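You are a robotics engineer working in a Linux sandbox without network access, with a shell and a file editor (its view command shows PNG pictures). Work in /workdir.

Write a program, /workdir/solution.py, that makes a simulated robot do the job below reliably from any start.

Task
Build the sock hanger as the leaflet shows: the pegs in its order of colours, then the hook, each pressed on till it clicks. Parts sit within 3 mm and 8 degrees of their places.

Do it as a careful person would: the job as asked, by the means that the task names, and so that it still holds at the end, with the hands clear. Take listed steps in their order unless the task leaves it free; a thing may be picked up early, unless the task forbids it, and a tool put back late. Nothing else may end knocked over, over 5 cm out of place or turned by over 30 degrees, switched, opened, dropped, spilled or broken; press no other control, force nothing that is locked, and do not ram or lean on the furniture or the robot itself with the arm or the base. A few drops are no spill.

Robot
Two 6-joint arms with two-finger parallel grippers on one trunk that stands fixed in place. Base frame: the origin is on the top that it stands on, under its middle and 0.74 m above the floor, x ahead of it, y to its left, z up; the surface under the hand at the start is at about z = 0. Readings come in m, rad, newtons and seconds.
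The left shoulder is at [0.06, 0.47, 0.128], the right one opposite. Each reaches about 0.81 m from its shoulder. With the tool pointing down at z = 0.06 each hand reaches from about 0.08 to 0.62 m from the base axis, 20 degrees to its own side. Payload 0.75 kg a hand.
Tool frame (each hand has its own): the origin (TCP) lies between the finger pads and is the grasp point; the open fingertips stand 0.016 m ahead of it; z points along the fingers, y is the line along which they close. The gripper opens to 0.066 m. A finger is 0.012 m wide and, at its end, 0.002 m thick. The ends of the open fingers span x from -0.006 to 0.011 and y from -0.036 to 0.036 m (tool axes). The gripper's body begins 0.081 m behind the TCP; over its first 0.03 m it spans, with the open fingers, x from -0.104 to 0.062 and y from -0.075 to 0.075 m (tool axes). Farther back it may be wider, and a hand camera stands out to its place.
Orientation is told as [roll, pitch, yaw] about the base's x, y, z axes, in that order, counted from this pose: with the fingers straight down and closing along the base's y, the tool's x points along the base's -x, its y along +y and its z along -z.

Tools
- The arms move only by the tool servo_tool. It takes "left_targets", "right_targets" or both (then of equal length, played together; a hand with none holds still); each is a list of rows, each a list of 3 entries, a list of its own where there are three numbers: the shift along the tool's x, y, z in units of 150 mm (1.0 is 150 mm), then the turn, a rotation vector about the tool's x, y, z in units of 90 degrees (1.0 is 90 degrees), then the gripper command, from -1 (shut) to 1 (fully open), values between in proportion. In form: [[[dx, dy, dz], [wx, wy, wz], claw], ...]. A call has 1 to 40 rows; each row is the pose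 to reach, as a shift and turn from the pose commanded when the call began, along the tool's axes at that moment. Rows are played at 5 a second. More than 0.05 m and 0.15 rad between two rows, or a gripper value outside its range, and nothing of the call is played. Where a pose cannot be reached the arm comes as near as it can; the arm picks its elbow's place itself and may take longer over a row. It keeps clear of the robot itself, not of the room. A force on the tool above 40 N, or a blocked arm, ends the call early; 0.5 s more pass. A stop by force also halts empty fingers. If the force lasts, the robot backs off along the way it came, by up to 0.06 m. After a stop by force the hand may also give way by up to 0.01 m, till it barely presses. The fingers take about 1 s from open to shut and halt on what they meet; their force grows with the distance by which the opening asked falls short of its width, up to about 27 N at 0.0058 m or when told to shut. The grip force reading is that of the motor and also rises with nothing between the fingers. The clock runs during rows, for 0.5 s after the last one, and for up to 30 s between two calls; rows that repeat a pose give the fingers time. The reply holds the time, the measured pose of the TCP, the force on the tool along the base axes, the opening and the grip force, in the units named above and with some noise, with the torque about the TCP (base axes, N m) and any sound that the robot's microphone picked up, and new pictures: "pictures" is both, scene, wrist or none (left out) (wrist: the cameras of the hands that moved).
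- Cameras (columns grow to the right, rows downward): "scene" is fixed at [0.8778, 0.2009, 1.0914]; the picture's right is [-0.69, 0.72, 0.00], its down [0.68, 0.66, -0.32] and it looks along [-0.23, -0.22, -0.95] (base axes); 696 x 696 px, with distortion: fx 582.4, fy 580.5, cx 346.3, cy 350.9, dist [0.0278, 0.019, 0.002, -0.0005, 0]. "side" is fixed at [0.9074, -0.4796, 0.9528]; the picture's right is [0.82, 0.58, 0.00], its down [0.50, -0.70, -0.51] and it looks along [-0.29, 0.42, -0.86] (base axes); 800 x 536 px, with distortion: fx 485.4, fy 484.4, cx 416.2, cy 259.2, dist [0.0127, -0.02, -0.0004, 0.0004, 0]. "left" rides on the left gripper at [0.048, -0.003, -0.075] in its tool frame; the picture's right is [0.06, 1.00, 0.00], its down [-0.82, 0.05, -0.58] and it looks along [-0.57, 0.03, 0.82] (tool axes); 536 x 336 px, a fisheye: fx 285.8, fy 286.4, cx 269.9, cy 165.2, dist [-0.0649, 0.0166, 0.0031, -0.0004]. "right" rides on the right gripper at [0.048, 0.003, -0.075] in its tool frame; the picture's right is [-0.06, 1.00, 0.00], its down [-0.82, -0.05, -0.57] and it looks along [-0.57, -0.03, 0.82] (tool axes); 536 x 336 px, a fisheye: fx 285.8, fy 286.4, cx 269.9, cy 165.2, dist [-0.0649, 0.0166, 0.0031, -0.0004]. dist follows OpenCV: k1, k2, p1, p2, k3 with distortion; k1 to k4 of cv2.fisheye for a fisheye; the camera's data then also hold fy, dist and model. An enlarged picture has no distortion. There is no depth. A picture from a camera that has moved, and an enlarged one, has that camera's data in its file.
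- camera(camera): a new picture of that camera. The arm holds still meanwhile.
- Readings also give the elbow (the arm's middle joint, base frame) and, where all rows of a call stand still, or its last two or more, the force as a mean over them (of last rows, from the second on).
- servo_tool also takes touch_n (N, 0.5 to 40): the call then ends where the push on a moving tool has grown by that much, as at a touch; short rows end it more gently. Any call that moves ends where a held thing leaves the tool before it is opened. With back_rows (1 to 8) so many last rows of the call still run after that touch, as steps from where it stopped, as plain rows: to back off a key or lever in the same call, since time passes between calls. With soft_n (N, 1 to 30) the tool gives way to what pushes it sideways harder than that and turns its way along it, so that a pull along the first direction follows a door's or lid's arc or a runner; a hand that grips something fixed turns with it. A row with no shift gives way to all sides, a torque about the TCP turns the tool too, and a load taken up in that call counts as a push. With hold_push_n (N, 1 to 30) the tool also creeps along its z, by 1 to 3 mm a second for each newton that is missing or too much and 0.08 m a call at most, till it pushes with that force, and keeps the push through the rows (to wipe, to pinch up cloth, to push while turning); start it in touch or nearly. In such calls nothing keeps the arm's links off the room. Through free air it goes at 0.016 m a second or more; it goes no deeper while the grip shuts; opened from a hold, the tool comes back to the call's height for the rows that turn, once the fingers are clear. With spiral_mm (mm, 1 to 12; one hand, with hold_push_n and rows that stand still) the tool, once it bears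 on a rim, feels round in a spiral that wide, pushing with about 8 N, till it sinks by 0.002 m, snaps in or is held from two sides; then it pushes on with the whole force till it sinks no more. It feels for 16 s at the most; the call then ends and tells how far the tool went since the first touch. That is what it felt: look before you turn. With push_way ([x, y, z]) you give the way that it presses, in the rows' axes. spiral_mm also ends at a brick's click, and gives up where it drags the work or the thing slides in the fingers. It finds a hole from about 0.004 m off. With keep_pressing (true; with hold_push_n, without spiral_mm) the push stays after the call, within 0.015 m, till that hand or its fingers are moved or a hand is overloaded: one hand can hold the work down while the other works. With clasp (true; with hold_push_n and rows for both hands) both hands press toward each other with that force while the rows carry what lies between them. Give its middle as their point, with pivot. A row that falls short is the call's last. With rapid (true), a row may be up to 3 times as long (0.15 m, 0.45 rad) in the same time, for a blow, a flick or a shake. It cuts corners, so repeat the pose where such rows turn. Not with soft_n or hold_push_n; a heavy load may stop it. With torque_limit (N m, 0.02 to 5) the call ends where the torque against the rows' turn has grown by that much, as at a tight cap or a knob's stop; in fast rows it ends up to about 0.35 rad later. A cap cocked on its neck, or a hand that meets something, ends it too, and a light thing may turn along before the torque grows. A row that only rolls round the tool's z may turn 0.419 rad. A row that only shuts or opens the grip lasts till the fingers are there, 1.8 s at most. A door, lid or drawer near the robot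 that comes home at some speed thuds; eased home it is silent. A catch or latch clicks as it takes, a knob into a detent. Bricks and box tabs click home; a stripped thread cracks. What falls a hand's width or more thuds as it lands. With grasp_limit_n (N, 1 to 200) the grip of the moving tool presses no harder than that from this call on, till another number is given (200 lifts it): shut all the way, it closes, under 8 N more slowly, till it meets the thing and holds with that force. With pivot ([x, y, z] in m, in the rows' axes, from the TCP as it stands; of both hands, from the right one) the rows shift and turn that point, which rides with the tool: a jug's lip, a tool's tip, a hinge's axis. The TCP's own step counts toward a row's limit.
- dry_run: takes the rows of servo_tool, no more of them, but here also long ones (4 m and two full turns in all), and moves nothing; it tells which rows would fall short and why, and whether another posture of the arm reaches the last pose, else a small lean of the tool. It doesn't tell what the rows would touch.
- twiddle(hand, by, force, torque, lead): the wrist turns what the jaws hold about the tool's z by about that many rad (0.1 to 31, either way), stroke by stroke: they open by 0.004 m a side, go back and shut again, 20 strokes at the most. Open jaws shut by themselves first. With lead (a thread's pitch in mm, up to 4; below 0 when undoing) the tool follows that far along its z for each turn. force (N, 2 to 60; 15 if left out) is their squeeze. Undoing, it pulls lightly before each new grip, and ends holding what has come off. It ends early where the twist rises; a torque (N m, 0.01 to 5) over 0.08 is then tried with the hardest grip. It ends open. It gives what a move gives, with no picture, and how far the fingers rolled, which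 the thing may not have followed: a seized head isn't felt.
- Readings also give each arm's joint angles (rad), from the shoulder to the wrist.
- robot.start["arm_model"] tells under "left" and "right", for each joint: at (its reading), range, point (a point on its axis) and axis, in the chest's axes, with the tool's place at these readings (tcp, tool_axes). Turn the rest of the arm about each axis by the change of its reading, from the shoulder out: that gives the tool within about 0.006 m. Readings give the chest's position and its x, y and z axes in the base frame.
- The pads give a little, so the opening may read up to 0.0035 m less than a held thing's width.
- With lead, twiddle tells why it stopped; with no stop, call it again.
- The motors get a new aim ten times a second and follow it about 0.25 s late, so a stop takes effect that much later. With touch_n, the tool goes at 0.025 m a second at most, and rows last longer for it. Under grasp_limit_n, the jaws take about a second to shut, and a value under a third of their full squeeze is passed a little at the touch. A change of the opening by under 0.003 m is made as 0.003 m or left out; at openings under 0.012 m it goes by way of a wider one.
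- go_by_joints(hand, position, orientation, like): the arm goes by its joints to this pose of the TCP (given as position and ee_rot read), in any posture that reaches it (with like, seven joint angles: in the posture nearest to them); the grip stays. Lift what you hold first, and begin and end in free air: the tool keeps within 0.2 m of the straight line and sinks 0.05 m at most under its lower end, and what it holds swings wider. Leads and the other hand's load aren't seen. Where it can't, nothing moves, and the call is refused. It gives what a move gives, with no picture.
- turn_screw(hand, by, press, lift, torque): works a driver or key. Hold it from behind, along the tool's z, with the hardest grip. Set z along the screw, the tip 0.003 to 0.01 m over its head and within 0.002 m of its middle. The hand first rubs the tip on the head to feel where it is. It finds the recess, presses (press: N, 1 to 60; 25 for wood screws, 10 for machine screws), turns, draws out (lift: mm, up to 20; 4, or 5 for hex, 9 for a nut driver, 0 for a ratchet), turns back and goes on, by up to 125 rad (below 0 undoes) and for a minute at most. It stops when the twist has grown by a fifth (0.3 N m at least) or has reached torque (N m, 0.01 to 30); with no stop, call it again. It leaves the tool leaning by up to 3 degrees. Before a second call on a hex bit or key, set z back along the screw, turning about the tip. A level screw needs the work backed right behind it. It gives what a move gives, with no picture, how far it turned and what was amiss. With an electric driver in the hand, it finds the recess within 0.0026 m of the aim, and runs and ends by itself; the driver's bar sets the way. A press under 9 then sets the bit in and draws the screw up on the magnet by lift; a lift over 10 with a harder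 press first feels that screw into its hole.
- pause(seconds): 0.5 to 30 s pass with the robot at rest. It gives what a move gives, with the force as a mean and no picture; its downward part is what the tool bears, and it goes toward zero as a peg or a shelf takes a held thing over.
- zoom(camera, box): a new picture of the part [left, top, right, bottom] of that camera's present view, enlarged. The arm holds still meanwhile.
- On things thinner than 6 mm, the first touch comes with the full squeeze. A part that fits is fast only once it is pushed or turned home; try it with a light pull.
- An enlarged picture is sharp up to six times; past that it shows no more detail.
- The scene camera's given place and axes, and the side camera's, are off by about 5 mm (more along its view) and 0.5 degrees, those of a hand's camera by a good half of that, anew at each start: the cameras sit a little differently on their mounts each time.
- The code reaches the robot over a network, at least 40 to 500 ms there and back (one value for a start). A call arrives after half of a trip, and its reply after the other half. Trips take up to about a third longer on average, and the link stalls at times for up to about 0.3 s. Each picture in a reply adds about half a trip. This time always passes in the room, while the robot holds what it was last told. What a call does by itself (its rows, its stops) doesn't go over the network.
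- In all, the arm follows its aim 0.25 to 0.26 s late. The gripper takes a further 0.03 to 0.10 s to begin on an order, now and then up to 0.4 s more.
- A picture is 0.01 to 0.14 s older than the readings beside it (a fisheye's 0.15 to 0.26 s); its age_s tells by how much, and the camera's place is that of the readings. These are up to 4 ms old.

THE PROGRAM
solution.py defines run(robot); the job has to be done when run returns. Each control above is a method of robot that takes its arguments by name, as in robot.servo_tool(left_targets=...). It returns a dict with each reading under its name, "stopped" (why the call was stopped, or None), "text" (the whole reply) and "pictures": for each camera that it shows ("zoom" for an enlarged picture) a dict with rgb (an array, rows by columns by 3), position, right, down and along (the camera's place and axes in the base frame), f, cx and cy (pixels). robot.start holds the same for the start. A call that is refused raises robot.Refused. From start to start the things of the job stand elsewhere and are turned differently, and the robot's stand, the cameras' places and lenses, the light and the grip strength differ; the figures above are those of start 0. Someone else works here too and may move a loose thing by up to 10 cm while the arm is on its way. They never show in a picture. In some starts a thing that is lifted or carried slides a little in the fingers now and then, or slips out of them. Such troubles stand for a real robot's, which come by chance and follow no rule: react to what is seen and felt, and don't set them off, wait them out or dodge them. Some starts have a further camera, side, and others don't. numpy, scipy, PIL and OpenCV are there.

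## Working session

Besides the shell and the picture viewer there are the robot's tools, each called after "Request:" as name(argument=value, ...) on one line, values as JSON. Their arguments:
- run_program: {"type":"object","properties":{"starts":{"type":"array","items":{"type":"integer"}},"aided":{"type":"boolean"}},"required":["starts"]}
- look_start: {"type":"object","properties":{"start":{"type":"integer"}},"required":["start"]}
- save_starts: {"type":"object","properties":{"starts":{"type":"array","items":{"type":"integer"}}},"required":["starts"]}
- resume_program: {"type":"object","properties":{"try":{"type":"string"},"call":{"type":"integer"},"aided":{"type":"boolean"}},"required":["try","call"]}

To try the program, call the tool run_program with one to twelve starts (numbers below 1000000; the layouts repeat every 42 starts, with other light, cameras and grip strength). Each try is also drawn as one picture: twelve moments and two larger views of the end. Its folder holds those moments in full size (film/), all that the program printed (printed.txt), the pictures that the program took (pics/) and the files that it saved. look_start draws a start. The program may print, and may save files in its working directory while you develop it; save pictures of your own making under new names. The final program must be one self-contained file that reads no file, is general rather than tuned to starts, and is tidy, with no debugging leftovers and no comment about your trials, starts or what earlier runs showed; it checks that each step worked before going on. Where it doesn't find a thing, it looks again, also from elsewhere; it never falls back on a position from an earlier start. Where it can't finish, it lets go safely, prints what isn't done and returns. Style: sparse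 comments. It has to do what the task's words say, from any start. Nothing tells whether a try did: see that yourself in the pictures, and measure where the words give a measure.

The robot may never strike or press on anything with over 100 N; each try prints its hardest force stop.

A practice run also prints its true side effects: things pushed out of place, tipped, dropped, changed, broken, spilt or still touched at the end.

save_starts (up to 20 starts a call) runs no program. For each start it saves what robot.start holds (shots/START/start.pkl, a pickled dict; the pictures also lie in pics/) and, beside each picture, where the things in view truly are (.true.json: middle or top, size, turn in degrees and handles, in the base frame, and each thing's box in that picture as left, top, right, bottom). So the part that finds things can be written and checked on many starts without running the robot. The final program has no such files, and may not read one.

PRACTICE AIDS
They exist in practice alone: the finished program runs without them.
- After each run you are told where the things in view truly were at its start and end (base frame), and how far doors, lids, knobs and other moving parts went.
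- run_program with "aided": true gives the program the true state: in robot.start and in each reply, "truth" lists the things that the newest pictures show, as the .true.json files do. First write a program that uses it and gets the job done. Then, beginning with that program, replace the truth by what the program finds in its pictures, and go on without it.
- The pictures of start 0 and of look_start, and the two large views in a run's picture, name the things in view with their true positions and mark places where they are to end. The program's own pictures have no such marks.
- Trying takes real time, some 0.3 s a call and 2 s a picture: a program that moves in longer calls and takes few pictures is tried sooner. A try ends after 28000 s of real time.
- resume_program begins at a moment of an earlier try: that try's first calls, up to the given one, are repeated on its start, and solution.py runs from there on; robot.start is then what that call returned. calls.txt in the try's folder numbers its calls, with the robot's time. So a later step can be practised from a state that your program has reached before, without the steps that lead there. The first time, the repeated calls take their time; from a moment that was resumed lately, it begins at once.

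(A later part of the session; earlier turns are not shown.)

```bash
cd /workdir; for f in mk py devlib.py exp/ed.py exp/tail.py exp/drop.py exp/replay.py exp/ud.py exp/sm.py exp/pic.py; do echo "#### $f"; cat $f; done
```

```text
#### mk
cd /workdir; cat src/*.py exp/tail.py > solution.py; python3 -m py_compile solution.py; python3 -m pyflakes solution.py 2>/dev/null | head
#### py
#!/bin/sh
PYTHONPATH=$PYTHONPATH:/workdir:/workdir/exp exec python3 "$@"
#### devlib.py
import glob,pickle,time,os
from dev import load,truth,mont
PIX=0.0
for f in sorted(glob.glob('src/*.py')): exec(compile(open(f).read(),f,'exec'))
np.set_printoptions(precision=2,suppress=True,linewidth=200)
def rd(r,h):
    T=np.eye(4);T[:3,3]=r[h+'_position'];T[:3,:3]=Rotation.from_euler('xyz',r[h+'_ee_rot']).as_matrix()@FINGERS_DOWN;return T
def six(T): return np.r_[T[:3,3]/MM,Rotation.from_matrix(T[:3,:3]).as_euler('xyz',degrees=True)]
def draw(view,items,k=2,covers=()):
    im=cv2.resize(view.rgb[:,:,::-1].astype(np.uint8),None,fx=k,fy=k,interpolation=cv2.INTER_CUBIC)
    for shape,T in items:
        o=Outline(shape,T,view,covers,3000)
        for p,s in zip(o.pixels,o.step):
            q=np.round((p+.5)*k-.5).astype(int);cv2.circle(im,(int(q[0]),int(q[1])),1 if k>2 else 0,(255,0,255) if abs(s)>.5 else (255,255,0),-1)
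    return im
#### exp/ed.py
def sub(f,a,b):
    import glob
    f=glob.glob('/workdir/src/'+f+'*')[0] if '/' not in f else f
    s=open(f).read();assert s.count(a)==1,(f,a,s.count(a));open(f,'w').write(s.replace(a,b))
def cut(f,a,b,new):
    import glob
    f=glob.glob('/workdir/src/'+f+'*')[0] if '/' not in f else f
    s=open(f).read();i=s.index(a);j=s.index(b,i) if b else len(s);open(f,'w').write(s[:i]+new+s[j:])
#### exp/tail.py

# ---- dev logging
import pickle,time,traceback,sys
np.set_printoptions(linewidth=200,formatter={'float':lambda x:'%5.1f'%x})
_L=open('log.txt','w');_P=[];_S=[];_Q=[]
def _six(T): return np.r_[T[:3,3]/MM,turn_of(T)/DEG]
def _say(*a): print(*a,file=_L,flush=True)
def _wrap(cls,name,after=None,before=None):
    f=getattr(cls,name)
    def g(self,*a,**k):
        b=before(self,*a,**k) if before else None
        try:r=f(self,*a,**k)
        except Trouble as e:
            if not hasattr(e,'said'):e.said=1;_say('TROUBLE in',name,e,'q',_q())
            raise
        if after:after(self,r,b,*a,**k)
        return r
    setattr(cls,name,g)
def _q():
    s=' '.join(_Q);_Q.clear();return s
def _st(arm): return 't%.0f F%s w%.1f %s'%(arm.reply['time_s'],arm.reading('force'),arm.reading('gripper_width')*1000,arm.sounds)
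def _xy(T): return '(%.0f %.0f %.0f)'%(T[0,3]*1e3,T[1,3]*1e3,yaw_of(T)/DEG)
_wrap(Fit,'refine',lambda s,r,b,*a,**k:_Q.append('%.0f'%(100*s.quality)+('/%d'%s.evidence if a in(((1,),),((4,2,1),)) else '')))
def _call(s,r,b,c,**k):
    for l in r.get('text','').split('\n'):
        if any(w in l for w in('leant','hardest','short','heard','reach','touch','slid','slip','stop')):_say('  TEXT',c,l)
_wrap(Arm,'call',_call)
_wrap(Arm,'correct',before=lambda s,seen,act:setattr(s,'_c',_six(inv(s.T)@act@inv(seen)@s.T)))
_wrap(Arm,'play',lambda s,r,b,*a,**k:_P.append(dict(b,aim=s.aim,q=s.angles,slack=s.slack,F=s.reading('force'),M=s.reading('wrist_torque'),T=s.T,t=s.reply['time_s'])),
      lambda s,aims,*a,**k:dict(side=s.side,by=sys._getframe(2).f_code.co_name,aim0=s.aim,q0=s.angles,slack0=s.slack,F0=s.reading('force'),M0=s.reading('wrist_torque'),T0=s.T,n=len(aims),goal=sys._getframe(2).f_locals.get('goal'),step=sys._getframe(2).f_locals.get('step'),phase=getattr(s,'_ph',''),rel=getattr(s,'_rel',None)))
_wrap(Arm,'calibrate',lambda s,r,b:_say('calib',s.side,_q()))
_wrap(Arm,'bear_down',lambda s,r,b,f:_say('   bear',f,'dz%.1f'%((s.T[2,3]-b)*1e3),_st(s)),lambda s,f:s.T[2,3])
_wrap(Survey,'find_frame',lambda s,r,b,*a:_say('survey',s.camera,'pic',s.robot.n,'leaflet',_xy(s.leaflet),'frame',_xy(r),_q()))
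_wrap(Survey,'find_part',lambda s,r,b,p:_say('   part',p.name,_xy(r[1]),'SIDE'*r[0].on_side,_q()))
_wrap(Survey,'confirm',lambda s,r,b,n,sh,c,g,*a:_say('   seat',n,_six(inv(g[0])@r.T)[[0,1,5]],_q()) if 'stud' in n else 0)
_wrap(Survey,'find_leaflet');_wrap(Survey,'check_seat');_wrap(Survey,'read_order',lambda s,r,b:_say(r))
def _pl(s,r,b,p,*a):
    _say('PLAN',p.name,r[0].side,'lean %.0f'%(np.arcsin(r[1][0,2])/DEG),'mount' if r[2] is None else 'relay '+_xy(r[2]),'m%.0f'%(s.dbg*1e3))
_wrap(Planner,'errand',_pl)
_wrap(Planner,'handle',lambda s,r,b,p,f,t:_say('PLAN slide',_xy(f),_xy(t),'by',r[0],r[1].side))
def _save(n):
    def f(s,*a,**k):
        A=s.arm
        _S.append(dict(fn=n,a=a,k=k,pic=A.robot.n,t=A.reply['time_s'],side=A.side,arm=dict(reply={x:y for x,y in A.reply.items() if x.startswith(A.side)},error=A.error,mount=A.mount,opening=A.opening,has_seen_frame=A.has_seen_frame),
                  part=s.part.label,on_side=s.part.on_side,pegs=len(_J[0].mounted),st=dict(frame=s.frame,place=s.place,held=s.held,grip=s.grip)))
    return f
def _sl(s,r,b,*a,**k):
    s.arm._rel=(apply(inv(s.place),apply(s.arm.T,PAD))-apply(s._g,PAD))*1e3;_say('   loose',s.arm._rel,'moved',_six(inv(s._t)@s.place),_q(),_st(s.arm))
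_wrap(Errand,'sight_loose',_sl,_save('sight_loose'))
def _sf(s,r,b,*a,**k):
    s.arm._rel=_six(inv(s._t)@s.part_pose);_say('   frame',s.arm._rel,'corr',s.arm._c[:3],'held',_six(s._g@s.held)[[0,2,4]],_q(),_st(s.arm))
_wrap(Errand,'sight_frame',_sf,_save('sight_frame'))
def _ph(n):
    def f(s,place=None,*a):
        s.arm._ph=n;_say(' ',n,_q())
        if np.shape(place)==(4,4):s._t=place
        if n=='take':s._g=a[0]
    return f
for _n in('take','lay','lower','slide','thread','press'):_wrap(Errand,_n,(lambda s,r,b,*a:_say('   end',_six(inv(s._t)@s.part_pose),_st(s.arm))) if _n in('lower','slide','press') else None,_ph(_n))
_J=[];_wrap(Job,'build',before=lambda s:_J.append(s))
_wrap(Errand,'pick_up');_wrap(Job,'advance')
class _R:
    def __init__(s,r):s.r=r;s.n=0
    def __getattr__(s,k):
        if k in('zoom','camera'):s.n+=1
        return getattr(s.r,k)
_run=run
def run(robot):
    t=time.time()
    try:_run(_R(robot))
    finally:
        pickle.dump(_P,open('plays.pkl','wb'));pickle.dump((_S,{k:v for k,v in robot.start.items()}),open('sights.pkl','wb'));print('real %.0f s'%(time.time()-t))
#### exp/drop.py

# ---- practice only: let go of parts on the way, to exercise the recovery
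_bring=Errand.bring;_D={}
def _dropping(s,place):
    rng=_D.setdefault('rng',np.random.default_rng(int(abs(s.frame[0,3])*1e7)))
    n=_D.get(s.part.label,0)
    if n<1 and not s.part.on_side and place is not s.place and (s.arm._ph=='thread' or rng.random()<.5):
        _D[s.part.label]=n+1;A=s.arm;P=A.path(A.T,s.tool_over(place,HOVER),.01)
        for _ in range(50):
            u=rng.uniform(.3,1);tilt=np.array([rng.choice([0,0,40,-40]),rng.uniform(-5,25),0])
            G=P[int(u*len(P))]@s.held@pose(turn=tilt*DEG)@inv(s.held)
            if A.chain.margin(G,s.obstacle)>.012:
                _say('  DROP',s.part.label,'%.2f'%u,tilt);A.travel(G,s.obstacle);A.set_fingers(.035)
                raise Trouble('practice drop of '+s.part.label)
    _bring(s,place)
Errand.bring=_dropping
#### exp/replay.py
from devlib import *
from pic import pictures
class Rb:
    class Refused(Exception):pass
    def __init__(s,run):
        s.run=glob.glob('runs/'+run)[0];s.S,s.start=pickle.load(open(s.run+'/sights.pkl','rb'));s.P=pictures(s.run);s.n=0
    def pic(s):s.n+=1;return load(s.P[s.n-1][2])
    def camera(s,camera):return {'pictures':{camera:s.pic()}}
    def zoom(s,camera,box):return {'pictures':{'zoom':s.pic()}}
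    def errand(s,r):
        A=Arm(s,r['side']);A.__dict__.update(r['arm']);s.n=r['pic']
        E=Errand.__new__(Errand);E.arm=A;E.part=Part(r['part'],r.get('on_side',False));E.frame_shape=Shape(frame_solids(r['pegs']));E.__dict__.update(r['st']);return E
    def at(s,t):return min(s.S,key=lambda r:abs(r['t']-t))
#### exp/ud.py
from replay import *
import sys
def crop(run,t,W=320,H=480):
    R=Rb(run);r=min((r for r in R.S if r['fn']=='sight_loose'),key=lambda r:abs(r['t']-t));E=R.errand(r);E.arm.has_seen_frame=True
    E.sight_loose(*r['a'],**r['k']);R.n=r['pic'];v=E.arm.look()[1]
    p=v.project(apply(E.place,E.part.shape.corners));c=(p.min(0)+p.max(0))/2;k=H/np.ptp(p[:,1])/1.12
    im=cv2.warpAffine(v.rgb[...,::-1].astype(np.uint8),np.float32([[k,0,W/2-k*c[0]],[0,k,H/2-k*c[1]]]),(W,H),flags=cv2.INTER_CUBIC)
    cv2.putText(im,'%s %ds'%(run,r['t']),(3,14),0,.5,(255,0,255));return im
if __name__=='__main__':
    ims=[crop(a.split(':')[0],float(a.split(':')[1])) for a in sys.argv[2:]]
    ims+=[ims[0]*0]*(-len(ims)%4)
    cv2.imwrite(sys.argv[1],np.vstack([np.hstack(ims[k:k+4]) for k in range(0,len(ims),4)]))
#### exp/sm.py
import sys,glob,re
import numpy as np
for d in sorted(sum((glob.glob('runs/'+a+'*') for a in sys.argv[1:]),[])):
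    L=open(d+'/log.txt').read().split('\n');o=[];cur=None;seats=[];
    nums=lambda s:[float(x) for x in re.findall(r'-?\d+\.?\d*',s)]
    for l in L:
        if l.startswith('PLAN'):
            w=l.split()
            if w[1]=='slide':v=nums(l);cur=dict(n='S%d,%d'%(v[3]-v[0],v[4]-v[1]))
            else:cur=dict(n=w[1][:2]+('R' if 'right' in l else 'L')+re.search(r'lean (\S+)',l)[1]+('>' if 'relay' in l else '')+('(%s)'%w[-1] if int(w[-1][1:])<14 else ''))
            cur.update(l=0,f=0,x='',F=0);o.append(cur)
        elif l.startswith('   loose'):cur['l']+=1
        elif l.startswith('   frame'):
            cur['f']+=1;h=nums(l.split('held')[1])[:3]
            cur['h']=' slid%d/%d'%(np.hypot(*h[:2]),h[2]) if abs(h[2])>6 or np.hypot(*h[:2])>4 else ''
        elif l.startswith('   bear'):cur['F']=max(cur['F'],nums(l.split('F[')[1])[2])
        elif l.startswith('   seat'):seats.append(nums(l.split('[')[1])[:3]+nums(l)[-1:])
        elif l.startswith('TROUBLE') and cur:cur['x']+=' !'+l.split()[2]
        elif 'leant' in l and cur:cur['x']+=' LEANT'
        elif l.startswith('   end') and '>' in cur['n']:cur['x']+=' z%d'%nums(l)[2]
    s=np.abs(seats) if seats else np.zeros((1,4))
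    print(d[5:],'seat max %.1f %.1f %.1f q%d'%(*s.max(0)[:3],s[:,3].min()),' | '.join('%s %d/%d'%(c['n'],c['l'],c['f'])+(' %dN'%c['F'] if c['F'] else '')+c.get('h','')+c['x'] for c in o))
#### exp/pic.py
import sys,glob,os
def pictures(run):
    fs=sorted((f for f in glob.glob(run+'/pics/*.png') if not os.path.basename(f).startswith('000_')),key=lambda f:int(os.path.basename(f).split('_')[0]))
    calls=[l.split() for l in open(run+'/calls.txt')]
    calls=[c for c in calls if c[3] in('camera','zoom')]
    return [(int(c[0]),float(c[1]),f) for c,f in zip(calls,fs)]
if __name__=='__main__':
    import cv2,numpy as np
    run=glob.glob('runs/'+sys.argv[1]+'*')[0];a,b=map(float,sys.argv[2:4]);kind=sys.argv[4] if len(sys.argv)>4 else ''
    ps=[p for p in pictures(run) if a<=p[1]<=b and (kind in p[2] if kind!='hand' else 'zoom' not in p[2])]
    print(ps[0],len(ps));ps=ps[:12]
    cols=2 if len(ps)<=4 else 3 if len(ps)<=9 else 4;W=1280//cols;H=W*3//4
    out=np.zeros((H*((len(ps)-1)//cols+1),W*cols,3),np.uint8)
    for k,(n,t,f) in enumerate(ps):
        im=cv2.imread(f);s=min(W/im.shape[1],H/im.shape[0]);im=cv2.resize(im,None,fx=s,fy=s,interpolation=cv2.INTER_AREA)[:H,:W]
        cv2.putText(im,'%d %.0fs'%(n,t),(3,14),0,.5,(255,0,255),1)
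        out[k//cols*H:k//cols*H+im.shape[0],k%cols*W:k%cols*W+im.shape[1]]=im
    cv2.imwrite('v/p.png',out)
```

```bash
cd /workdir; cp -r src src_012; ./mk; grep -c "practice" solution.py
```

```text
0
```

Request:
run_program(starts=[102,122,85,87,88,89,91,93,96,98,99,100])

```text
start 102: the program ran to its end; ended at 734 s after 638 calls; force stops 0; side effects: none; picture: runs/013_start102/film.png
truly, at the start (base frame, m): sock hanger frame middle [0.486, -0.02, 0.009], turned 90.0 degrees; red sock peg middle [0.455, -0.286, 0.011], turned 80.0 degrees; orange sock peg middle [0.575, 0.344, 0.011], turned 62.0 degrees; yellow sock peg middle [0.564, -0.304, 0.011], turned 80.0 degrees; green sock peg middle [0.546, -0.413, 0.011], turned 80.0 degrees; teal sock peg middle [0.606, 0.401, 0.011], turned 62.0 degrees; blue sock peg middle [0.437, -0.394, 0.011], turned 80.0 degrees; purple sock peg middle [0.544, 0.287, 0.011], turned 62.0 degrees; hanger hook middle [0.474, 0.398, 0.01], turned 62.0 degrees; hanger leaflet middle [0.24, 0.041, 0.133], turned 90.0 degrees; hanger peg tray middle [0.504, -0.35, 0.007], turned 80.0 degrees; hanger hook tray middle [0.525, 0.371, 0.007], turned 62.0 degrees
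truly, at the end (base frame, m): sock hanger frame middle [0.476, -0.041, 0.009], turned 90.0 degrees; red sock peg middle [0.538, -0.191, 0.012], turned 90.0 degrees; orange sock peg middle [0.537, -0.141, 0.012], turned 90.0 degrees; yellow sock peg middle [0.537, -0.091, 0.012], turned 91.0 degrees; green sock peg middle [0.537, -0.041, 0.012], turned 90.0 degrees; teal sock peg middle [0.536, 0.009, 0.012], turned 90.0 degrees; blue sock peg middle [0.536, 0.059, 0.012], turned 91.0 degrees; purple sock peg middle [0.536, 0.109, 0.012], turned 91.0 degrees; hanger hook middle [0.413, -0.041, 0.011], turned 90.0 degrees; hanger hook tray middle [0.525, 0.371, 0.007], turned 62.0 degrees; hanger peg tray middle [0.504, -0.35, 0.007], turned 80.0 degrees
Setback: the purple peg is not where it was seen.
The sock hanger is built.
real 1035 s

start 122: the program ran to its end; ended at 749 s after 643 calls; force stops 0; side effects: none; picture: runs/013_start122/film.png
truly, at the start (base frame, m): sock hanger frame middle [0.46, -0.007, 0.009], turned 77.0 degrees; red sock peg middle [0.452, -0.268, 0.011], turned 87.0 degrees; orange sock peg middle [0.578, 0.334, 0.011], turned 94.0 degrees; yellow sock peg middle [0.562, -0.274, 0.011], turned 87.0 degrees; green sock peg middle [0.556, -0.384, 0.011], turned 87.0 degrees; teal sock peg middle [0.573, 0.399, 0.011], turned 94.0 degrees; blue sock peg middle [0.446, -0.378, 0.011], turned 87.0 degrees; purple sock peg middle [0.582, 0.269, 0.011], turned 94.0 degrees; hanger hook middle [0.464, 0.326, 0.01], turned 94.0 degrees; hanger leaflet middle [0.215, 0.0, 0.133], turned 80.0 degrees; hanger peg tray middle [0.507, -0.326, 0.007], turned 87.0 degrees; hanger hook tray middle [0.521, 0.33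, 0.007], turned 94.0 degrees
truly, at the end (base frame, m): sock hanger frame middle [0.419, -0.009, 0.009], turned 78.0 degrees; red sock peg middle [0.447, -0.168, 0.011], turned 78.0 degrees; orange sock peg middle [0.457, -0.119, 0.012], turned 78.0 degrees; yellow sock peg middle [0.468, -0.07, 0.012], turned 78.0 degrees; green sock peg middle [0.478, -0.022, 0.012], turned 78.0 degrees; teal sock peg middle [0.489, 0.027, 0.012], turned 77.0 degrees; blue sock peg middle [0.499, 0.076, 0.011], turned 78.0 degrees; purple sock peg middle [0.51, 0.125, 0.012], turned 78.0 degrees; hanger hook middle [0.358, 0.005, 0.011], turned 78.0 degrees; hanger peg tray middle [0.507, -0.326, 0.007], turned 87.0 degrees; hanger hook tray middle [0.521, 0.33, 0.007], turned 94.0 degrees
Setback: the red peg slid in the fingers.
Setback: the blue peg is not where it was seen.
The sock hanger is built.
real 1076 s

start 85: the program ran to its end; ended at 824 s after 601 calls; force stops 0; side effects: none; picture: runs/013_start85/film.png
truly, at the start (base frame, m): sock hanger frame middle [0.442, -0.011, 0.009], turned 105.0 degrees; red sock peg middle [0.46, -0.322, 0.011], turned 106.0 degrees; orange sock peg middle [0.558, 0.356, 0.011], turned 99.0 degrees; yellow sock peg middle [0.566, -0.293, 0.011], turned 106.0 degrees; green sock peg middle [0.595, -0.399, 0.011], turned 106.0 degrees; teal sock peg middle [0.548, 0.42, 0.011], turned 99.0 degrees; blue sock peg middle [0.49, -0.428, 0.011], turned 106.0 degrees; purple sock peg middle [0.567, 0.292, 0.011], turned 99.0 degrees; hanger hook middle [0.444, 0.339, 0.01], turned 99.0 degrees; hanger leaflet middle [0.2, -0.021, 0.133], turned 86.0 degrees; hanger peg tray middle [0.531, -0.36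, 0.007], turned 106.0 degrees; hanger hook tray middle [0.501, 0.347, 0.007], turned 99.0 degrees
truly, at the end (base frame, m): sock hanger frame middle [0.441, -0.025, 0.009], turned 106.0 degrees; red sock peg middle [0.54, -0.153, 0.012], turned 106.0 degrees; orange sock peg middle [0.526, -0.104, 0.012], turned 106.0 degrees; yellow sock peg middle [0.512, -0.056, 0.012], turned 106.0 degrees; green sock peg middle [0.499, -0.008, 0.012], turned 106.0 degrees; teal sock peg middle [0.485, 0.04, 0.012], turned 106.0 degrees; blue sock peg middle [0.471, 0.088, 0.012], turned 106.0 degrees; purple sock peg middle [0.458, 0.136, 0.012], turned 106.0 degrees; hanger hook middle [0.38, -0.042, 0.011], turned 105.0 degrees; hanger peg tray middle [0.531, -0.36, 0.007], turned 106.0 degrees; hanger hook tray middle [0.501, 0.347, 0.007], turned 99.0 degrees
Setback: the red peg is not where it was seen.
The sock hanger is built.
real 1073 s

start 87: the program ran to its end; ended at 770 s after 639 calls; force stops 0; side effects: none; picture: runs/013_start87/film.png
truly, at the start (base frame, m): sock hanger frame middle [0.478, 0.051, 0.009], turned 77.0 degrees; red sock peg middle [0.454, -0.249, 0.011], turned 83.0 degrees; orange sock peg middle [0.567, 0.364, 0.011], turned 81.0 degrees; yellow sock peg middle [0.563, -0.262, 0.011], turned 83.0 degrees; green sock peg middle [0.551, -0.371, 0.011], turned 83.0 degrees; teal sock peg middle [0.577, 0.428, 0.011], turned 81.0 degrees; blue sock peg middle [0.441, -0.358, 0.011], turned 83.0 degrees; purple sock peg middle [0.557, 0.3, 0.011], turned 81.0 degrees; hanger hook middle [0.454, 0.383, 0.01], turned 81.0 degrees; hanger leaflet middle [0.199, 0.015, 0.133], turned 78.0 degrees; hanger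 hook tray middle [0.511, 0.373, 0.007], turned 81.0 degrees; hanger peg tray middle [0.505, -0.31, 0.007], turned 83.0 degrees
truly, at the end (base frame, m): sock hanger frame middle [0.463, 0.081, 0.009], turned 77.0 degrees; red sock peg middle [0.488, -0.079, 0.012], turned 77.0 degrees; orange sock peg middle [0.499, -0.03, 0.012], turned 77.0 degrees; yellow sock peg middle [0.511, 0.018, 0.011], turned 77.0 degrees; green sock peg middle [0.522, 0.067, 0.012], turned 77.0 degrees; teal sock peg middle [0.533, 0.115, 0.012], turned 76.0 degrees; blue sock peg middle [0.545, 0.164, 0.011], turned 76.0 degrees; purple sock peg middle [0.556, 0.213, 0.012], turned 77.0 degrees; hanger hook middle [0.402, 0.095, 0.011], turned 78.0 degrees; hanger hook tray middle [0.511, 0.373, 0.007], turned 81.0 degrees; hanger peg tray middle [0.505, -0.31, 0.007], turned 83.0 degrees
Setback: the fingers did not shut on the green peg.
Setback: the fingers did not shut on the green peg.
Setback: the green peg is not where it was seen.
The sock hanger is built.
real 1050 s

start 88: the program ran to its end; ended at 703 s after 632 calls; force stops 0; side effects: none; picture: runs/013_start88/film.png
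truly, at the start (base frame, m): sock hanger frame middle [0.466, 0.037, 0.009], turned 83.0 degrees; red sock peg middle [0.487, -0.262, 0.011], turned 90.0 degrees; orange sock peg middle [0.58, 0.384, 0.011], turned 95.0 degrees; yellow sock peg middle [0.597, -0.262, 0.011], turned 90.0 degrees; green sock peg middle [0.597, -0.372, 0.011], turned 90.0 degrees; teal sock peg middle [0.574, 0.449, 0.011], turned 95.0 degrees; blue sock peg middle [0.487, -0.372, 0.011], turned 90.0 degrees; purple sock peg middle [0.587, 0.319, 0.011], turned 95.0 degrees; hanger hook middle [0.467, 0.373, 0.01], turned 95.0 degrees; hanger leaflet middle [0.233, 0.006, 0.133], turned 101.0 degrees; hanger hook tray middle [0.524, 0.379, 0.007], turned 95.0 degrees
truly, at the end (base frame, m): sock hanger frame middle [0.474, 0.061, 0.009], turned 83.0 degrees; red sock peg middle [0.517, -0.095, 0.012], turned 83.0 degrees; orange sock peg middle [0.523, -0.045, 0.011], turned 84.0 degrees; yellow sock peg middle [0.528, 0.005, 0.012], turned 83.0 degrees; green sock peg middle [0.534, 0.054, 0.012], turned 83.0 degrees; teal sock peg middle [0.54, 0.104, 0.012], turned 83.0 degrees; blue sock peg middle [0.545, 0.154, 0.012], turned 83.0 degrees; purple sock peg middle [0.551, 0.203, 0.012], turned 83.0 degrees; hanger hook middle [0.411, 0.068, 0.011], turned 84.0 degrees; hanger hook tray middle [0.524, 0.379, 0.007], turned 95.0 degrees; hanger peg tray middle [0.545, -0.317, 0.007], turned 90.0 degrees
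Setback: the orange peg is not where it was seen.
The sock hanger is built.
real 997 s

start 89: the program ran to its end; ended at 644 s after 565 calls; force stops 0; side effects: none; picture: runs/013_start89/film.png
truly, at the start (base frame, m): sock hanger frame middle [0.437, 0.074, 0.009], turned 82.0 degrees; red sock peg middle [0.45, -0.204, 0.011], turned 73.0 degrees; orange sock peg middle [0.562, 0.394, 0.011], turned 58.0 degrees; yellow sock peg middle [0.556, -0.236, 0.011], turned 73.0 degrees; green sock peg middle [0.524, -0.341, 0.011], turned 73.0 degrees; teal sock peg middle [0.596, 0.449, 0.011], turned 58.0 degrees; blue sock peg middle [0.419, -0.31, 0.011], turned 73.0 degrees; purple sock peg middle [0.527, 0.339, 0.011], turned 58.0 degrees; hanger hook middle [0.465, 0.455, 0.01], turned 58.0 degrees; hanger leaflet middle [0.206, 0.043, 0.133], turned 86.0 degrees; hanger peg tray middle [0.491, -0.273, 0.007], turned 73.0 degrees; hanger hook tray middle [0.514, 0.424, 0.007], turned 58.0 degrees
truly, at the end (base frame, m): sock hanger frame middle [0.43, 0.054, 0.009], turned 82.0 degrees; red sock peg middle [0.468, -0.103, 0.011], turned 82.0 degrees; orange sock peg middle [0.475, -0.054, 0.011], turned 82.0 degrees; yellow sock peg middle [0.483, -0.004, 0.012], turned 82.0 degrees; green sock peg middle [0.49, 0.045, 0.011], turned 82.0 degrees; teal sock peg middle [0.497, 0.095, 0.012], turned 82.0 degrees; blue sock peg middle [0.504, 0.144, 0.012], turned 82.0 degrees; purple sock peg middle [0.512, 0.194, 0.012], turned 82.0 degrees; hanger hook middle [0.368, 0.063, 0.011], turned 82.0 degrees; hanger hook tray middle [0.514, 0.424, 0.007], turned 58.0 degrees; hanger peg tray middle [0.491, -0.273, 0.007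], turned 73.0 degrees
The sock hanger is built.
real 945 s

start 91: the program ran to its end; ended at 752 s after 549 calls; force stops 0; side effects: none; picture: runs/013_start91/film.png
truly, at the start (base frame, m): sock hanger frame middle [0.442, 0.037, 0.009], turned 108.0 degrees; red sock peg middle [0.488, -0.255, 0.011], turned 76.0 degrees; orange sock peg middle [0.566, 0.346, 0.011], turned 79.0 degrees; yellow sock peg middle [0.595, -0.282, 0.011], turned 76.0 degrees; green sock peg middle [0.568, -0.389, 0.011], turned 76.0 degrees; teal sock peg middle [0.579, 0.41, 0.011], turned 79.0 degrees; blue sock peg middle [0.461, -0.362, 0.011], turned 76.0 degrees; purple sock peg middle [0.554, 0.282, 0.011], turned 79.0 degrees; hanger hook middle [0.454, 0.368, 0.01], turned 79.0 degrees; hanger leaflet middle [0.191, -0.023, 0.133], turned 85.0 degrees; hanger hook tray middle [0.511, 0.357, 0.007], turned 79.0 degrees; hanger peg tray middle [0.531, -0.323, 0.007], turned 76.0 degrees
truly, at the end (base frame, m): sock hanger frame middle [0.436, 0.035, 0.009], turned 107.0 degrees; red sock peg middle [0.537, -0.09, 0.012], turned 108.0 degrees; orange sock peg middle [0.523, -0.043, 0.011], turned 107.0 degrees; yellow sock peg middle [0.508, 0.005, 0.011], turned 107.0 degrees; green sock peg middle [0.493, 0.053, 0.011], turned 107.0 degrees; teal sock peg middle [0.478, 0.101, 0.012], turned 107.0 degrees; blue sock peg middle [0.464, 0.148, 0.012], turned 107.0 degrees; purple sock peg middle [0.449, 0.196, 0.012], turned 107.0 degrees; hanger hook middle [0.375, 0.016, 0.011], turned 107.0 degrees; hanger hook tray middle [0.511, 0.357, 0.007], turned 79.0 degrees; hanger peg tray middle [0.531, -0.323, 0.007], turned 76.0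 degrees
Setback: the blue peg slid in the fingers.
The sock hanger is built.
real 985 s

start 93: the program ran to its end; ended at 724 s after 604 calls; force stops 0; side effects: none; picture: runs/013_start93/film.png
truly, at the start (base frame, m): sock hanger frame middle [0.462, 0.086, 0.009], turned 95.0 degrees; red sock peg middle [0.426, -0.211, 0.011], turned 91.0 degrees; orange sock peg middle [0.569, 0.407, 0.011], turned 93.0 degrees; yellow sock peg middle [0.536, -0.209, 0.011], turned 91.0 degrees; green sock peg middle [0.537, -0.319, 0.011], turned 91.0 degrees; teal sock peg middle [0.565, 0.472, 0.011], turned 93.0 degrees; blue sock peg middle [0.427, -0.321, 0.011], turned 91.0 degrees; purple sock peg middle [0.573, 0.342, 0.011], turned 93.0 degrees; hanger hook middle [0.455, 0.401, 0.01], turned 93.0 degrees; hanger leaflet middle [0.211, 0.086, 0.133], turned 95.0 degrees; hanger peg tray middle [0.485, -0.265, 0.007], turned 91.0 degrees; hanger hook tray middle [0.512, 0.404, 0.007], turned 93.0 degrees
truly, at the end (base frame, m): sock hanger frame middle [0.444, 0.097, 0.009], turned 93.0 degrees; red sock peg middle [0.511, -0.051, 0.011], turned 93.0 degrees; orange sock peg middle [0.509, 0.0, 0.012], turned 93.0 degrees; yellow sock peg middle [0.507, 0.049, 0.012], turned 93.0 degrees; green sock peg middle [0.504, 0.099, 0.012], turned 93.0 degrees; teal sock peg middle [0.502, 0.15, 0.012], turned 94.0 degrees; blue sock peg middle [0.5, 0.199, 0.011], turned 93.0 degrees; purple sock peg middle [0.498, 0.249, 0.012], turned 93.0 degrees; hanger hook middle [0.381, 0.093, 0.011], turned 94.0 degrees; hanger hook tray middle [0.512, 0.404, 0.007], turned 93.0 degrees; hanger peg tray middle [0.485, -0.265, 0.007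], turned 91.0 degrees
The sock hanger is built.
real 1009 s

start 96: the program ran to its end; ended at 764 s after 676 calls; force stops 0; side effects: none; picture: runs/013_start96/film.png
truly, at the start (base frame, m): sock hanger frame middle [0.482, 0.02, 0.009], turned 100.0 degrees; red sock peg middle [0.425, -0.297, 0.011], turned 113.0 degrees; orange sock peg middle [0.58, 0.349, 0.011], turned 98.0 degrees; yellow sock peg middle [0.526, -0.254, 0.011], turned 113.0 degrees; green sock peg middle [0.57, -0.355, 0.011], turned 113.0 degrees; teal sock peg middle [0.571, 0.414, 0.011], turned 98.0 degrees; blue sock peg middle [0.469, -0.398, 0.011], turned 113.0 degrees; purple sock peg middle [0.589, 0.285, 0.011], turned 98.0 degrees; hanger hook middle [0.467, 0.334, 0.01], turned 98.0 degrees; hanger leaflet middle [0.19, 0.022, 0.133], turned 80.0 degrees; hanger peg tray middle [0.5, -0.325, 0.007], turned 113.0 degrees; hanger hook tray middle [0.524, 0.342, 0.007], turned 98.0 degrees
truly, at the end (base frame, m): sock hanger frame middle [0.489, 0.041, 0.009], turned 100.0 degrees; red sock peg middle [0.575, -0.095, 0.012], turned 101.0 degrees; orange sock peg middle [0.566, -0.046, 0.012], turned 100.0 degrees; yellow sock peg middle [0.557, 0.003, 0.012], turned 100.0 degrees; green sock peg middle [0.548, 0.052, 0.012], turned 101.0 degrees; teal sock peg middle [0.539, 0.101, 0.011], turned 101.0 degrees; blue sock peg middle [0.53, 0.151, 0.012], turned 101.0 degrees; purple sock peg middle [0.521, 0.2, 0.012], turned 101.0 degrees; hanger hook middle [0.427, 0.03, 0.011], turned 101.0 degrees; hanger hook tray middle [0.524, 0.342, 0.007], turned 98.0 degrees; hanger peg tray middle [0.5, -0.325, 0.007], turned 113.0 degrees
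Setback: the orange peg slid in the fingers.
Setback: the orange peg slid in the fingers.
Setback: the purple peg slid in the fingers.
The sock hanger is built.
real 1092 s

start 98: the program ran to its end; ended at 862 s after 562 calls; force stops 0; side effects: none; picture: runs/013_start98/film.png
truly, at the start (base frame, m): sock hanger frame middle [0.486, 0.02, 0.009], turned 102.0 degrees; red sock peg middle [0.471, -0.298, 0.011], turned 112.0 degrees; orange sock peg middle [0.578, 0.337, 0.011], turned 84.0 degrees; yellow sock peg middle [0.573, -0.256, 0.011], turned 112.0 degrees; green sock peg middle [0.615, -0.358, 0.011], turned 112.0 degrees; teal sock peg middle [0.584, 0.402, 0.011], turned 84.0 degrees; blue sock peg middle [0.513, -0.4, 0.011], turned 112.0 degrees; purple sock peg middle [0.571, 0.273, 0.011], turned 84.0 degrees; hanger hook middle [0.464, 0.35, 0.01], turned 84.0 degrees; hanger leaflet middle [0.209, 0.006, 0.133], turned 93.0 degrees; hanger hook tray middle [0.521, 0.344, 0.007], turned 84.0 degrees; hanger peg tray middle [0.546, -0.327, 0.007], turned 112.0 degrees
truly, at the end (base frame, m): sock hanger frame middle [0.482, 0.04, 0.009], turned 102.0 degrees; red sock peg middle [0.572, -0.094, 0.012], turned 102.0 degrees; orange sock peg middle [0.562, -0.045, 0.011], turned 102.0 degrees; yellow sock peg middle [0.552, 0.004, 0.011], turned 102.0 degrees; green sock peg middle [0.541, 0.053, 0.011], turned 102.0 degrees; teal sock peg middle [0.531, 0.102, 0.012], turned 102.0 degrees; blue sock peg middle [0.52, 0.15, 0.012], turned 102.0 degrees; purple sock peg middle [0.51, 0.2, 0.012], turned 102.0 degrees; hanger hook middle [0.42, 0.027, 0.011], turned 102.0 degrees; hanger hook tray middle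 [0.521, 0.344, 0.007], turned 84.0 degrees; hanger peg tray middle [0.546, -0.327, 0.007], turned 112.0 degrees
The sock hanger is built.
real 1066 s

start 99: the program ran to its end; ended at 844 s after 602 calls; force stops 0; side effects: none; picture: runs/013_start99/film.png
truly, at the start (base frame, m): sock hanger frame middle [0.424, 0.043, 0.009], turned 72.0 degrees; red sock peg middle [0.372, -0.253, 0.011], turned 104.0 degrees; orange sock peg middle [0.521, 0.385, 0.011], turned 88.0 degrees; yellow sock peg middle [0.479, -0.226, 0.011], turned 104.0 degrees; green sock peg middle [0.505, -0.333, 0.011], turned 104.0 degrees; teal sock peg middle [0.524, 0.45, 0.011], turned 88.0 degrees; blue sock peg middle [0.398, -0.359, 0.011], turned 104.0 degrees; purple sock peg middle [0.518, 0.32, 0.011], turned 88.0 degrees; hanger hook middle [0.406, 0.39, 0.01], turned 88.0 degrees; hanger leaflet middle [0.19, 0.08, 0.133], turned 86.0 degrees; hanger peg tray middle [0.442, -0.292, 0.007], turned 104.0 degrees; hanger hook tray middle [0.464, 0.387, 0.007], turned 88.0 degrees
truly, at the end (base frame, m): sock hanger frame middle [0.41, 0.057, 0.009], turned 71.0 degrees; red sock peg middle [0.418, -0.105, 0.011], turned 71.0 degrees; orange sock peg middle [0.435, -0.058, 0.012], turned 71.0 degrees; yellow sock peg middle [0.451, -0.01, 0.012], turned 71.0 degrees; green sock peg middle [0.467, 0.037, 0.012], turned 70.0 degrees; teal sock peg middle [0.484, 0.084, 0.012], turned 71.0 degrees; blue sock peg middle [0.5, 0.131, 0.012], turned 71.0 degrees; purple sock peg middle [0.517, 0.179, 0.012], turned 71.0 degrees; hanger hook middle [0.351, 0.077, 0.011], turned 71.0 degrees; hanger hook tray middle [0.464, 0.387, 0.007], turned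 88.0 degrees; hanger peg tray middle [0.442, -0.292, 0.007], turned 104.0 degrees
The sock hanger is built.
real 1079 s

start 100: the program ran to its end; ended at 682 s after 577 calls; force stops 0; side effects: none; picture: runs/013_start100/film.png
truly, at the start (base frame, m): sock hanger frame middle [0.453, 0.004, 0.009], turned 107.0 degrees; red sock peg middle [0.429, -0.332, 0.011], turned 119.0 degrees; orange sock peg middle [0.561, 0.373, 0.011], turned 116.0 degrees; yellow sock peg middle [0.525, -0.279, 0.011], turned 119.0 degrees; green sock peg middle [0.578, -0.376, 0.011], turned 119.0 degrees; teal sock peg middle [0.532, 0.431, 0.011], turned 116.0 degrees; blue sock peg middle [0.481, -0.428, 0.011], turned 119.0 degrees; purple sock peg middle [0.589, 0.315, 0.011], turned 116.0 degrees; hanger hook middle [0.458, 0.323, 0.01], turned 116.0 degrees; hanger leaflet middle [0.189, -0.008, 0.133], turned 87.0 degrees; hanger peg tray middle [0.506, -0.352, 0.007], turned 119.0 degrees; hanger hook tray middle [0.51, 0.348, 0.007], turned 116.0 degrees
truly, at the end (base frame, m): sock hanger frame middle [0.452, -0.004, 0.009], turned 108.0 degrees; red sock peg middle [0.554, -0.128, 0.012], turned 108.0 degrees; orange sock peg middle [0.539, -0.081, 0.012], turned 108.0 degrees; yellow sock peg middle [0.524, -0.033, 0.011], turned 107.0 degrees; green sock peg middle [0.509, 0.014, 0.012], turned 108.0 degrees; teal sock peg middle [0.494, 0.062, 0.012], turned 108.0 degrees; blue sock peg middle [0.479, 0.11, 0.012], turned 107.0 degrees; purple sock peg middle [0.464, 0.158, 0.012], turned 108.0 degrees; hanger hook middle [0.391, -0.022, 0.011], turned 107.0 degrees; hanger peg tray middle [0.516, -0.351, 0.007], turned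 120.0 degrees; hanger hook tray middle [0.51, 0.348, 0.007], turned 116.0 degrees
Setback: the green peg slid in the fingers.
The sock hanger is built.
real 981 s
```

```bash
cd /workdir; ./py exp/sm.py 013; ls runs/013_start87
```

```text
013_start100 seat max 0.3 0.2 0.6 q73 reR10 4/6 19N | orL0> 4/1 z0 | orR10 4/6 17N | yeR15 4/5 13N | grR30 5/1 slid4/21 !thread | grR30 5/6 20N | teL10 4/5 17N | blR0> 4/1 z0 | blL20 5/5 15N | puL10 6/5 13N | hoL0> 4/1 z0 | hoR10 4/5 22N
013_start102 seat max 1.4 0.4 0.9 q71 reR10 4/6 19N | orL-10> 4/1 z0 | orR35 4/5 15N | yeR15 4/5 24N | S-10,-10 4/0 | grR25 4/5 15N | S-10,60 4/0 | teL30 4/5 19N | S10,-10 4/0 | blR-20> 4/1 z1 | blL10 4/5 19N | puL10 0/0 !sight_loose | puL10 4/5 18N | S0,-60 4/0 | hoL-30> 4/1 z-1 | hoR10 6/4 19N
013_start122 seat max 2.0 0.6 0.8 q60 reR10 4/0 !pick_up | reR10 4/4 16N | orL-10> 5/1 z0 | orR20 4/5 25N | yeR10 6/5 16N !confirm | grR25 4/5 14N | S10,30 4/0 | teL20 4/4 15N | blR-20> 4/1 z-1 | blL30 0/0 !sight_loose | blL10 5/4 11N | puL10 4/6 25N | S-40,-40 8/0 | hoL10>(m6) 4/1 z0 | hoR-5(m6) 4/5 20N
013_start85 seat max 0.4 0.2 0.4 q66 reR10 1/0 !sight_loose | reR10 4/5 20N | orL30> 4/1 z0 | orR0 4/6 11N | yeR10 4/7 16N | S0,-20 4/0 | grR15 4/6 18N | S0,10 4/0 | teL15 4/5 16N | blR0> 4/1 z0 | blL35 5/5 17N | puL10 4/5 18N | hoL-30> 4/1 z0 | hoR10 4/5 21N
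013_start87 seat max 0.3 0.1 0.8 q60 reR10 4/5 18N | orL0> 4/1 z0 | orR20 4/6 16N | S-10,-10 4/0 | yeR35 7/6 19N | S0,40 4/0 | grR20> 4/0 !take | grR20> 4/0 !take | grR20> 1/0 !sight_loose | grR-10> 4/1 z2 | grL10 4/5 12N | teL10 5/4 15N | blR20> 4/1 z0 | blL-5 4/4 14N | puL10 4/4 20N | hoL10 4/5 22N
013_start88 seat max 2.0 0.6 1.3 q64 reR10 4/5 11N | S10,-30 4/0 | orL-20> 4/1 z0 | orR15 1/0 !sight_loose | orR0 4/5 15N | S0,60 5/0 | yeR0> 6/1 z0 | yeL35 4/5 26N | grR-10> 4/1 z-1 | grL30 4/6 20N | teL10 4/5 21N | blR-10> 4/1 z-1 | blL30 4/7 10N | puL10 4/4 15N | hoL10 4/4 23N
013_start89 seat max 0.3 0.2 0.3 q70 reR10 4/6 11N | orL10> 4/1 z-1 | orR35 7/5 21N | S0,-20 5/0 | yeR25 4/5 17N | grR-10> 4/1 z0 | grL35 5/5 16N | teL10 5/5 16N | blR30> 4/1 z0 | blL10 5/4 23N | puL10 4/4 24N | hoL15 4/5 25N
013_start91 seat max 0.2 0.2 1.2 q58 reR10 4/5 12N | orL-20> 4/1 z-4 | orR15 4/6 20N | yeR25 4/4 20N | grR10> 4/1 z1 | grL20 4/5 18N | teL10 4/4 11N | blR10> 4/0 !pick_up z-2 | blR10> 4/1 z-1 | blL20 4/4 16N | puL10 4/5 14N | hoL10 4/5 23N
013_start93 seat max 0.3 0.5 1.4 q63 reR10 4/6 16N | orL0> 4/1 z0 | orR35 5/5 25N | S-10,-20 6/0 | yeR30 4/5 14N | S-30,40 4/0 | grR0> 5/1 z0 | grL25 4/6 24N | teL10 5/4 9N | blR0> 4/1 slid4/-3 z0 | blL25 4/4 19N | puL10 4/4 20N | hoL10 4/4 19N | S25,-16 4/0
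013_start96 seat max 0.2 0.3 0.4 q67 reR10 4/6 14N | orL0> 4/0 !pick_up z0 | orL0> 4/1 z0 | orR20 4/1 slid5/28 !thread | orR20 4/6 17N | yeR25 4/5 16N | S-10,-30 4/0 | grR25 5/4 17N | S30,60 4/0 | teL15 4/4 11N | blR20> 4/1 slid1/6 z0 | blL0 4/5 22N | puL10 4/0 !pick_up | puL10 4/5 14N | hoL-10> 4/1 z0 | hoR35 4/5 22N
013_start98 seat max 0.4 0.3 0.6 q64 reR10 4/5 13N | orL0> 4/1 z0 | orR25 4/5 19N | yeR30 4/6 12N | S0,20 4/0 | grR0> 5/1 z0 | grL25 5/5 13N | teL10 4/6 19N | blR0> 5/1 z0 | blL20 4/5 19N | puL10 4/4 25N | hoL10 5/5 18N
013_start99 seat max 0.4 0.5 0.7 q61 reR10 4/5 18N | orL0> 4/0 !sight_frame z-3 | orL0> 4/1 z0 | orR30 4/4 14N | yeR15 5/7 15N | S-30,-30 6/0 | grR20 4/4 15N | S10,60 4/0 | teL20 4/5 18N | blR0>(m12) 6/1 z3 | blL-5(m11) 4/5 16N | puL10 4/5 10N | hoL10 4/4 22N | S20,-20 4/0
calls.txt
film
film.png
log.txt
pics
plays.pkl
printed.txt
sights.pkl
solution.py
```

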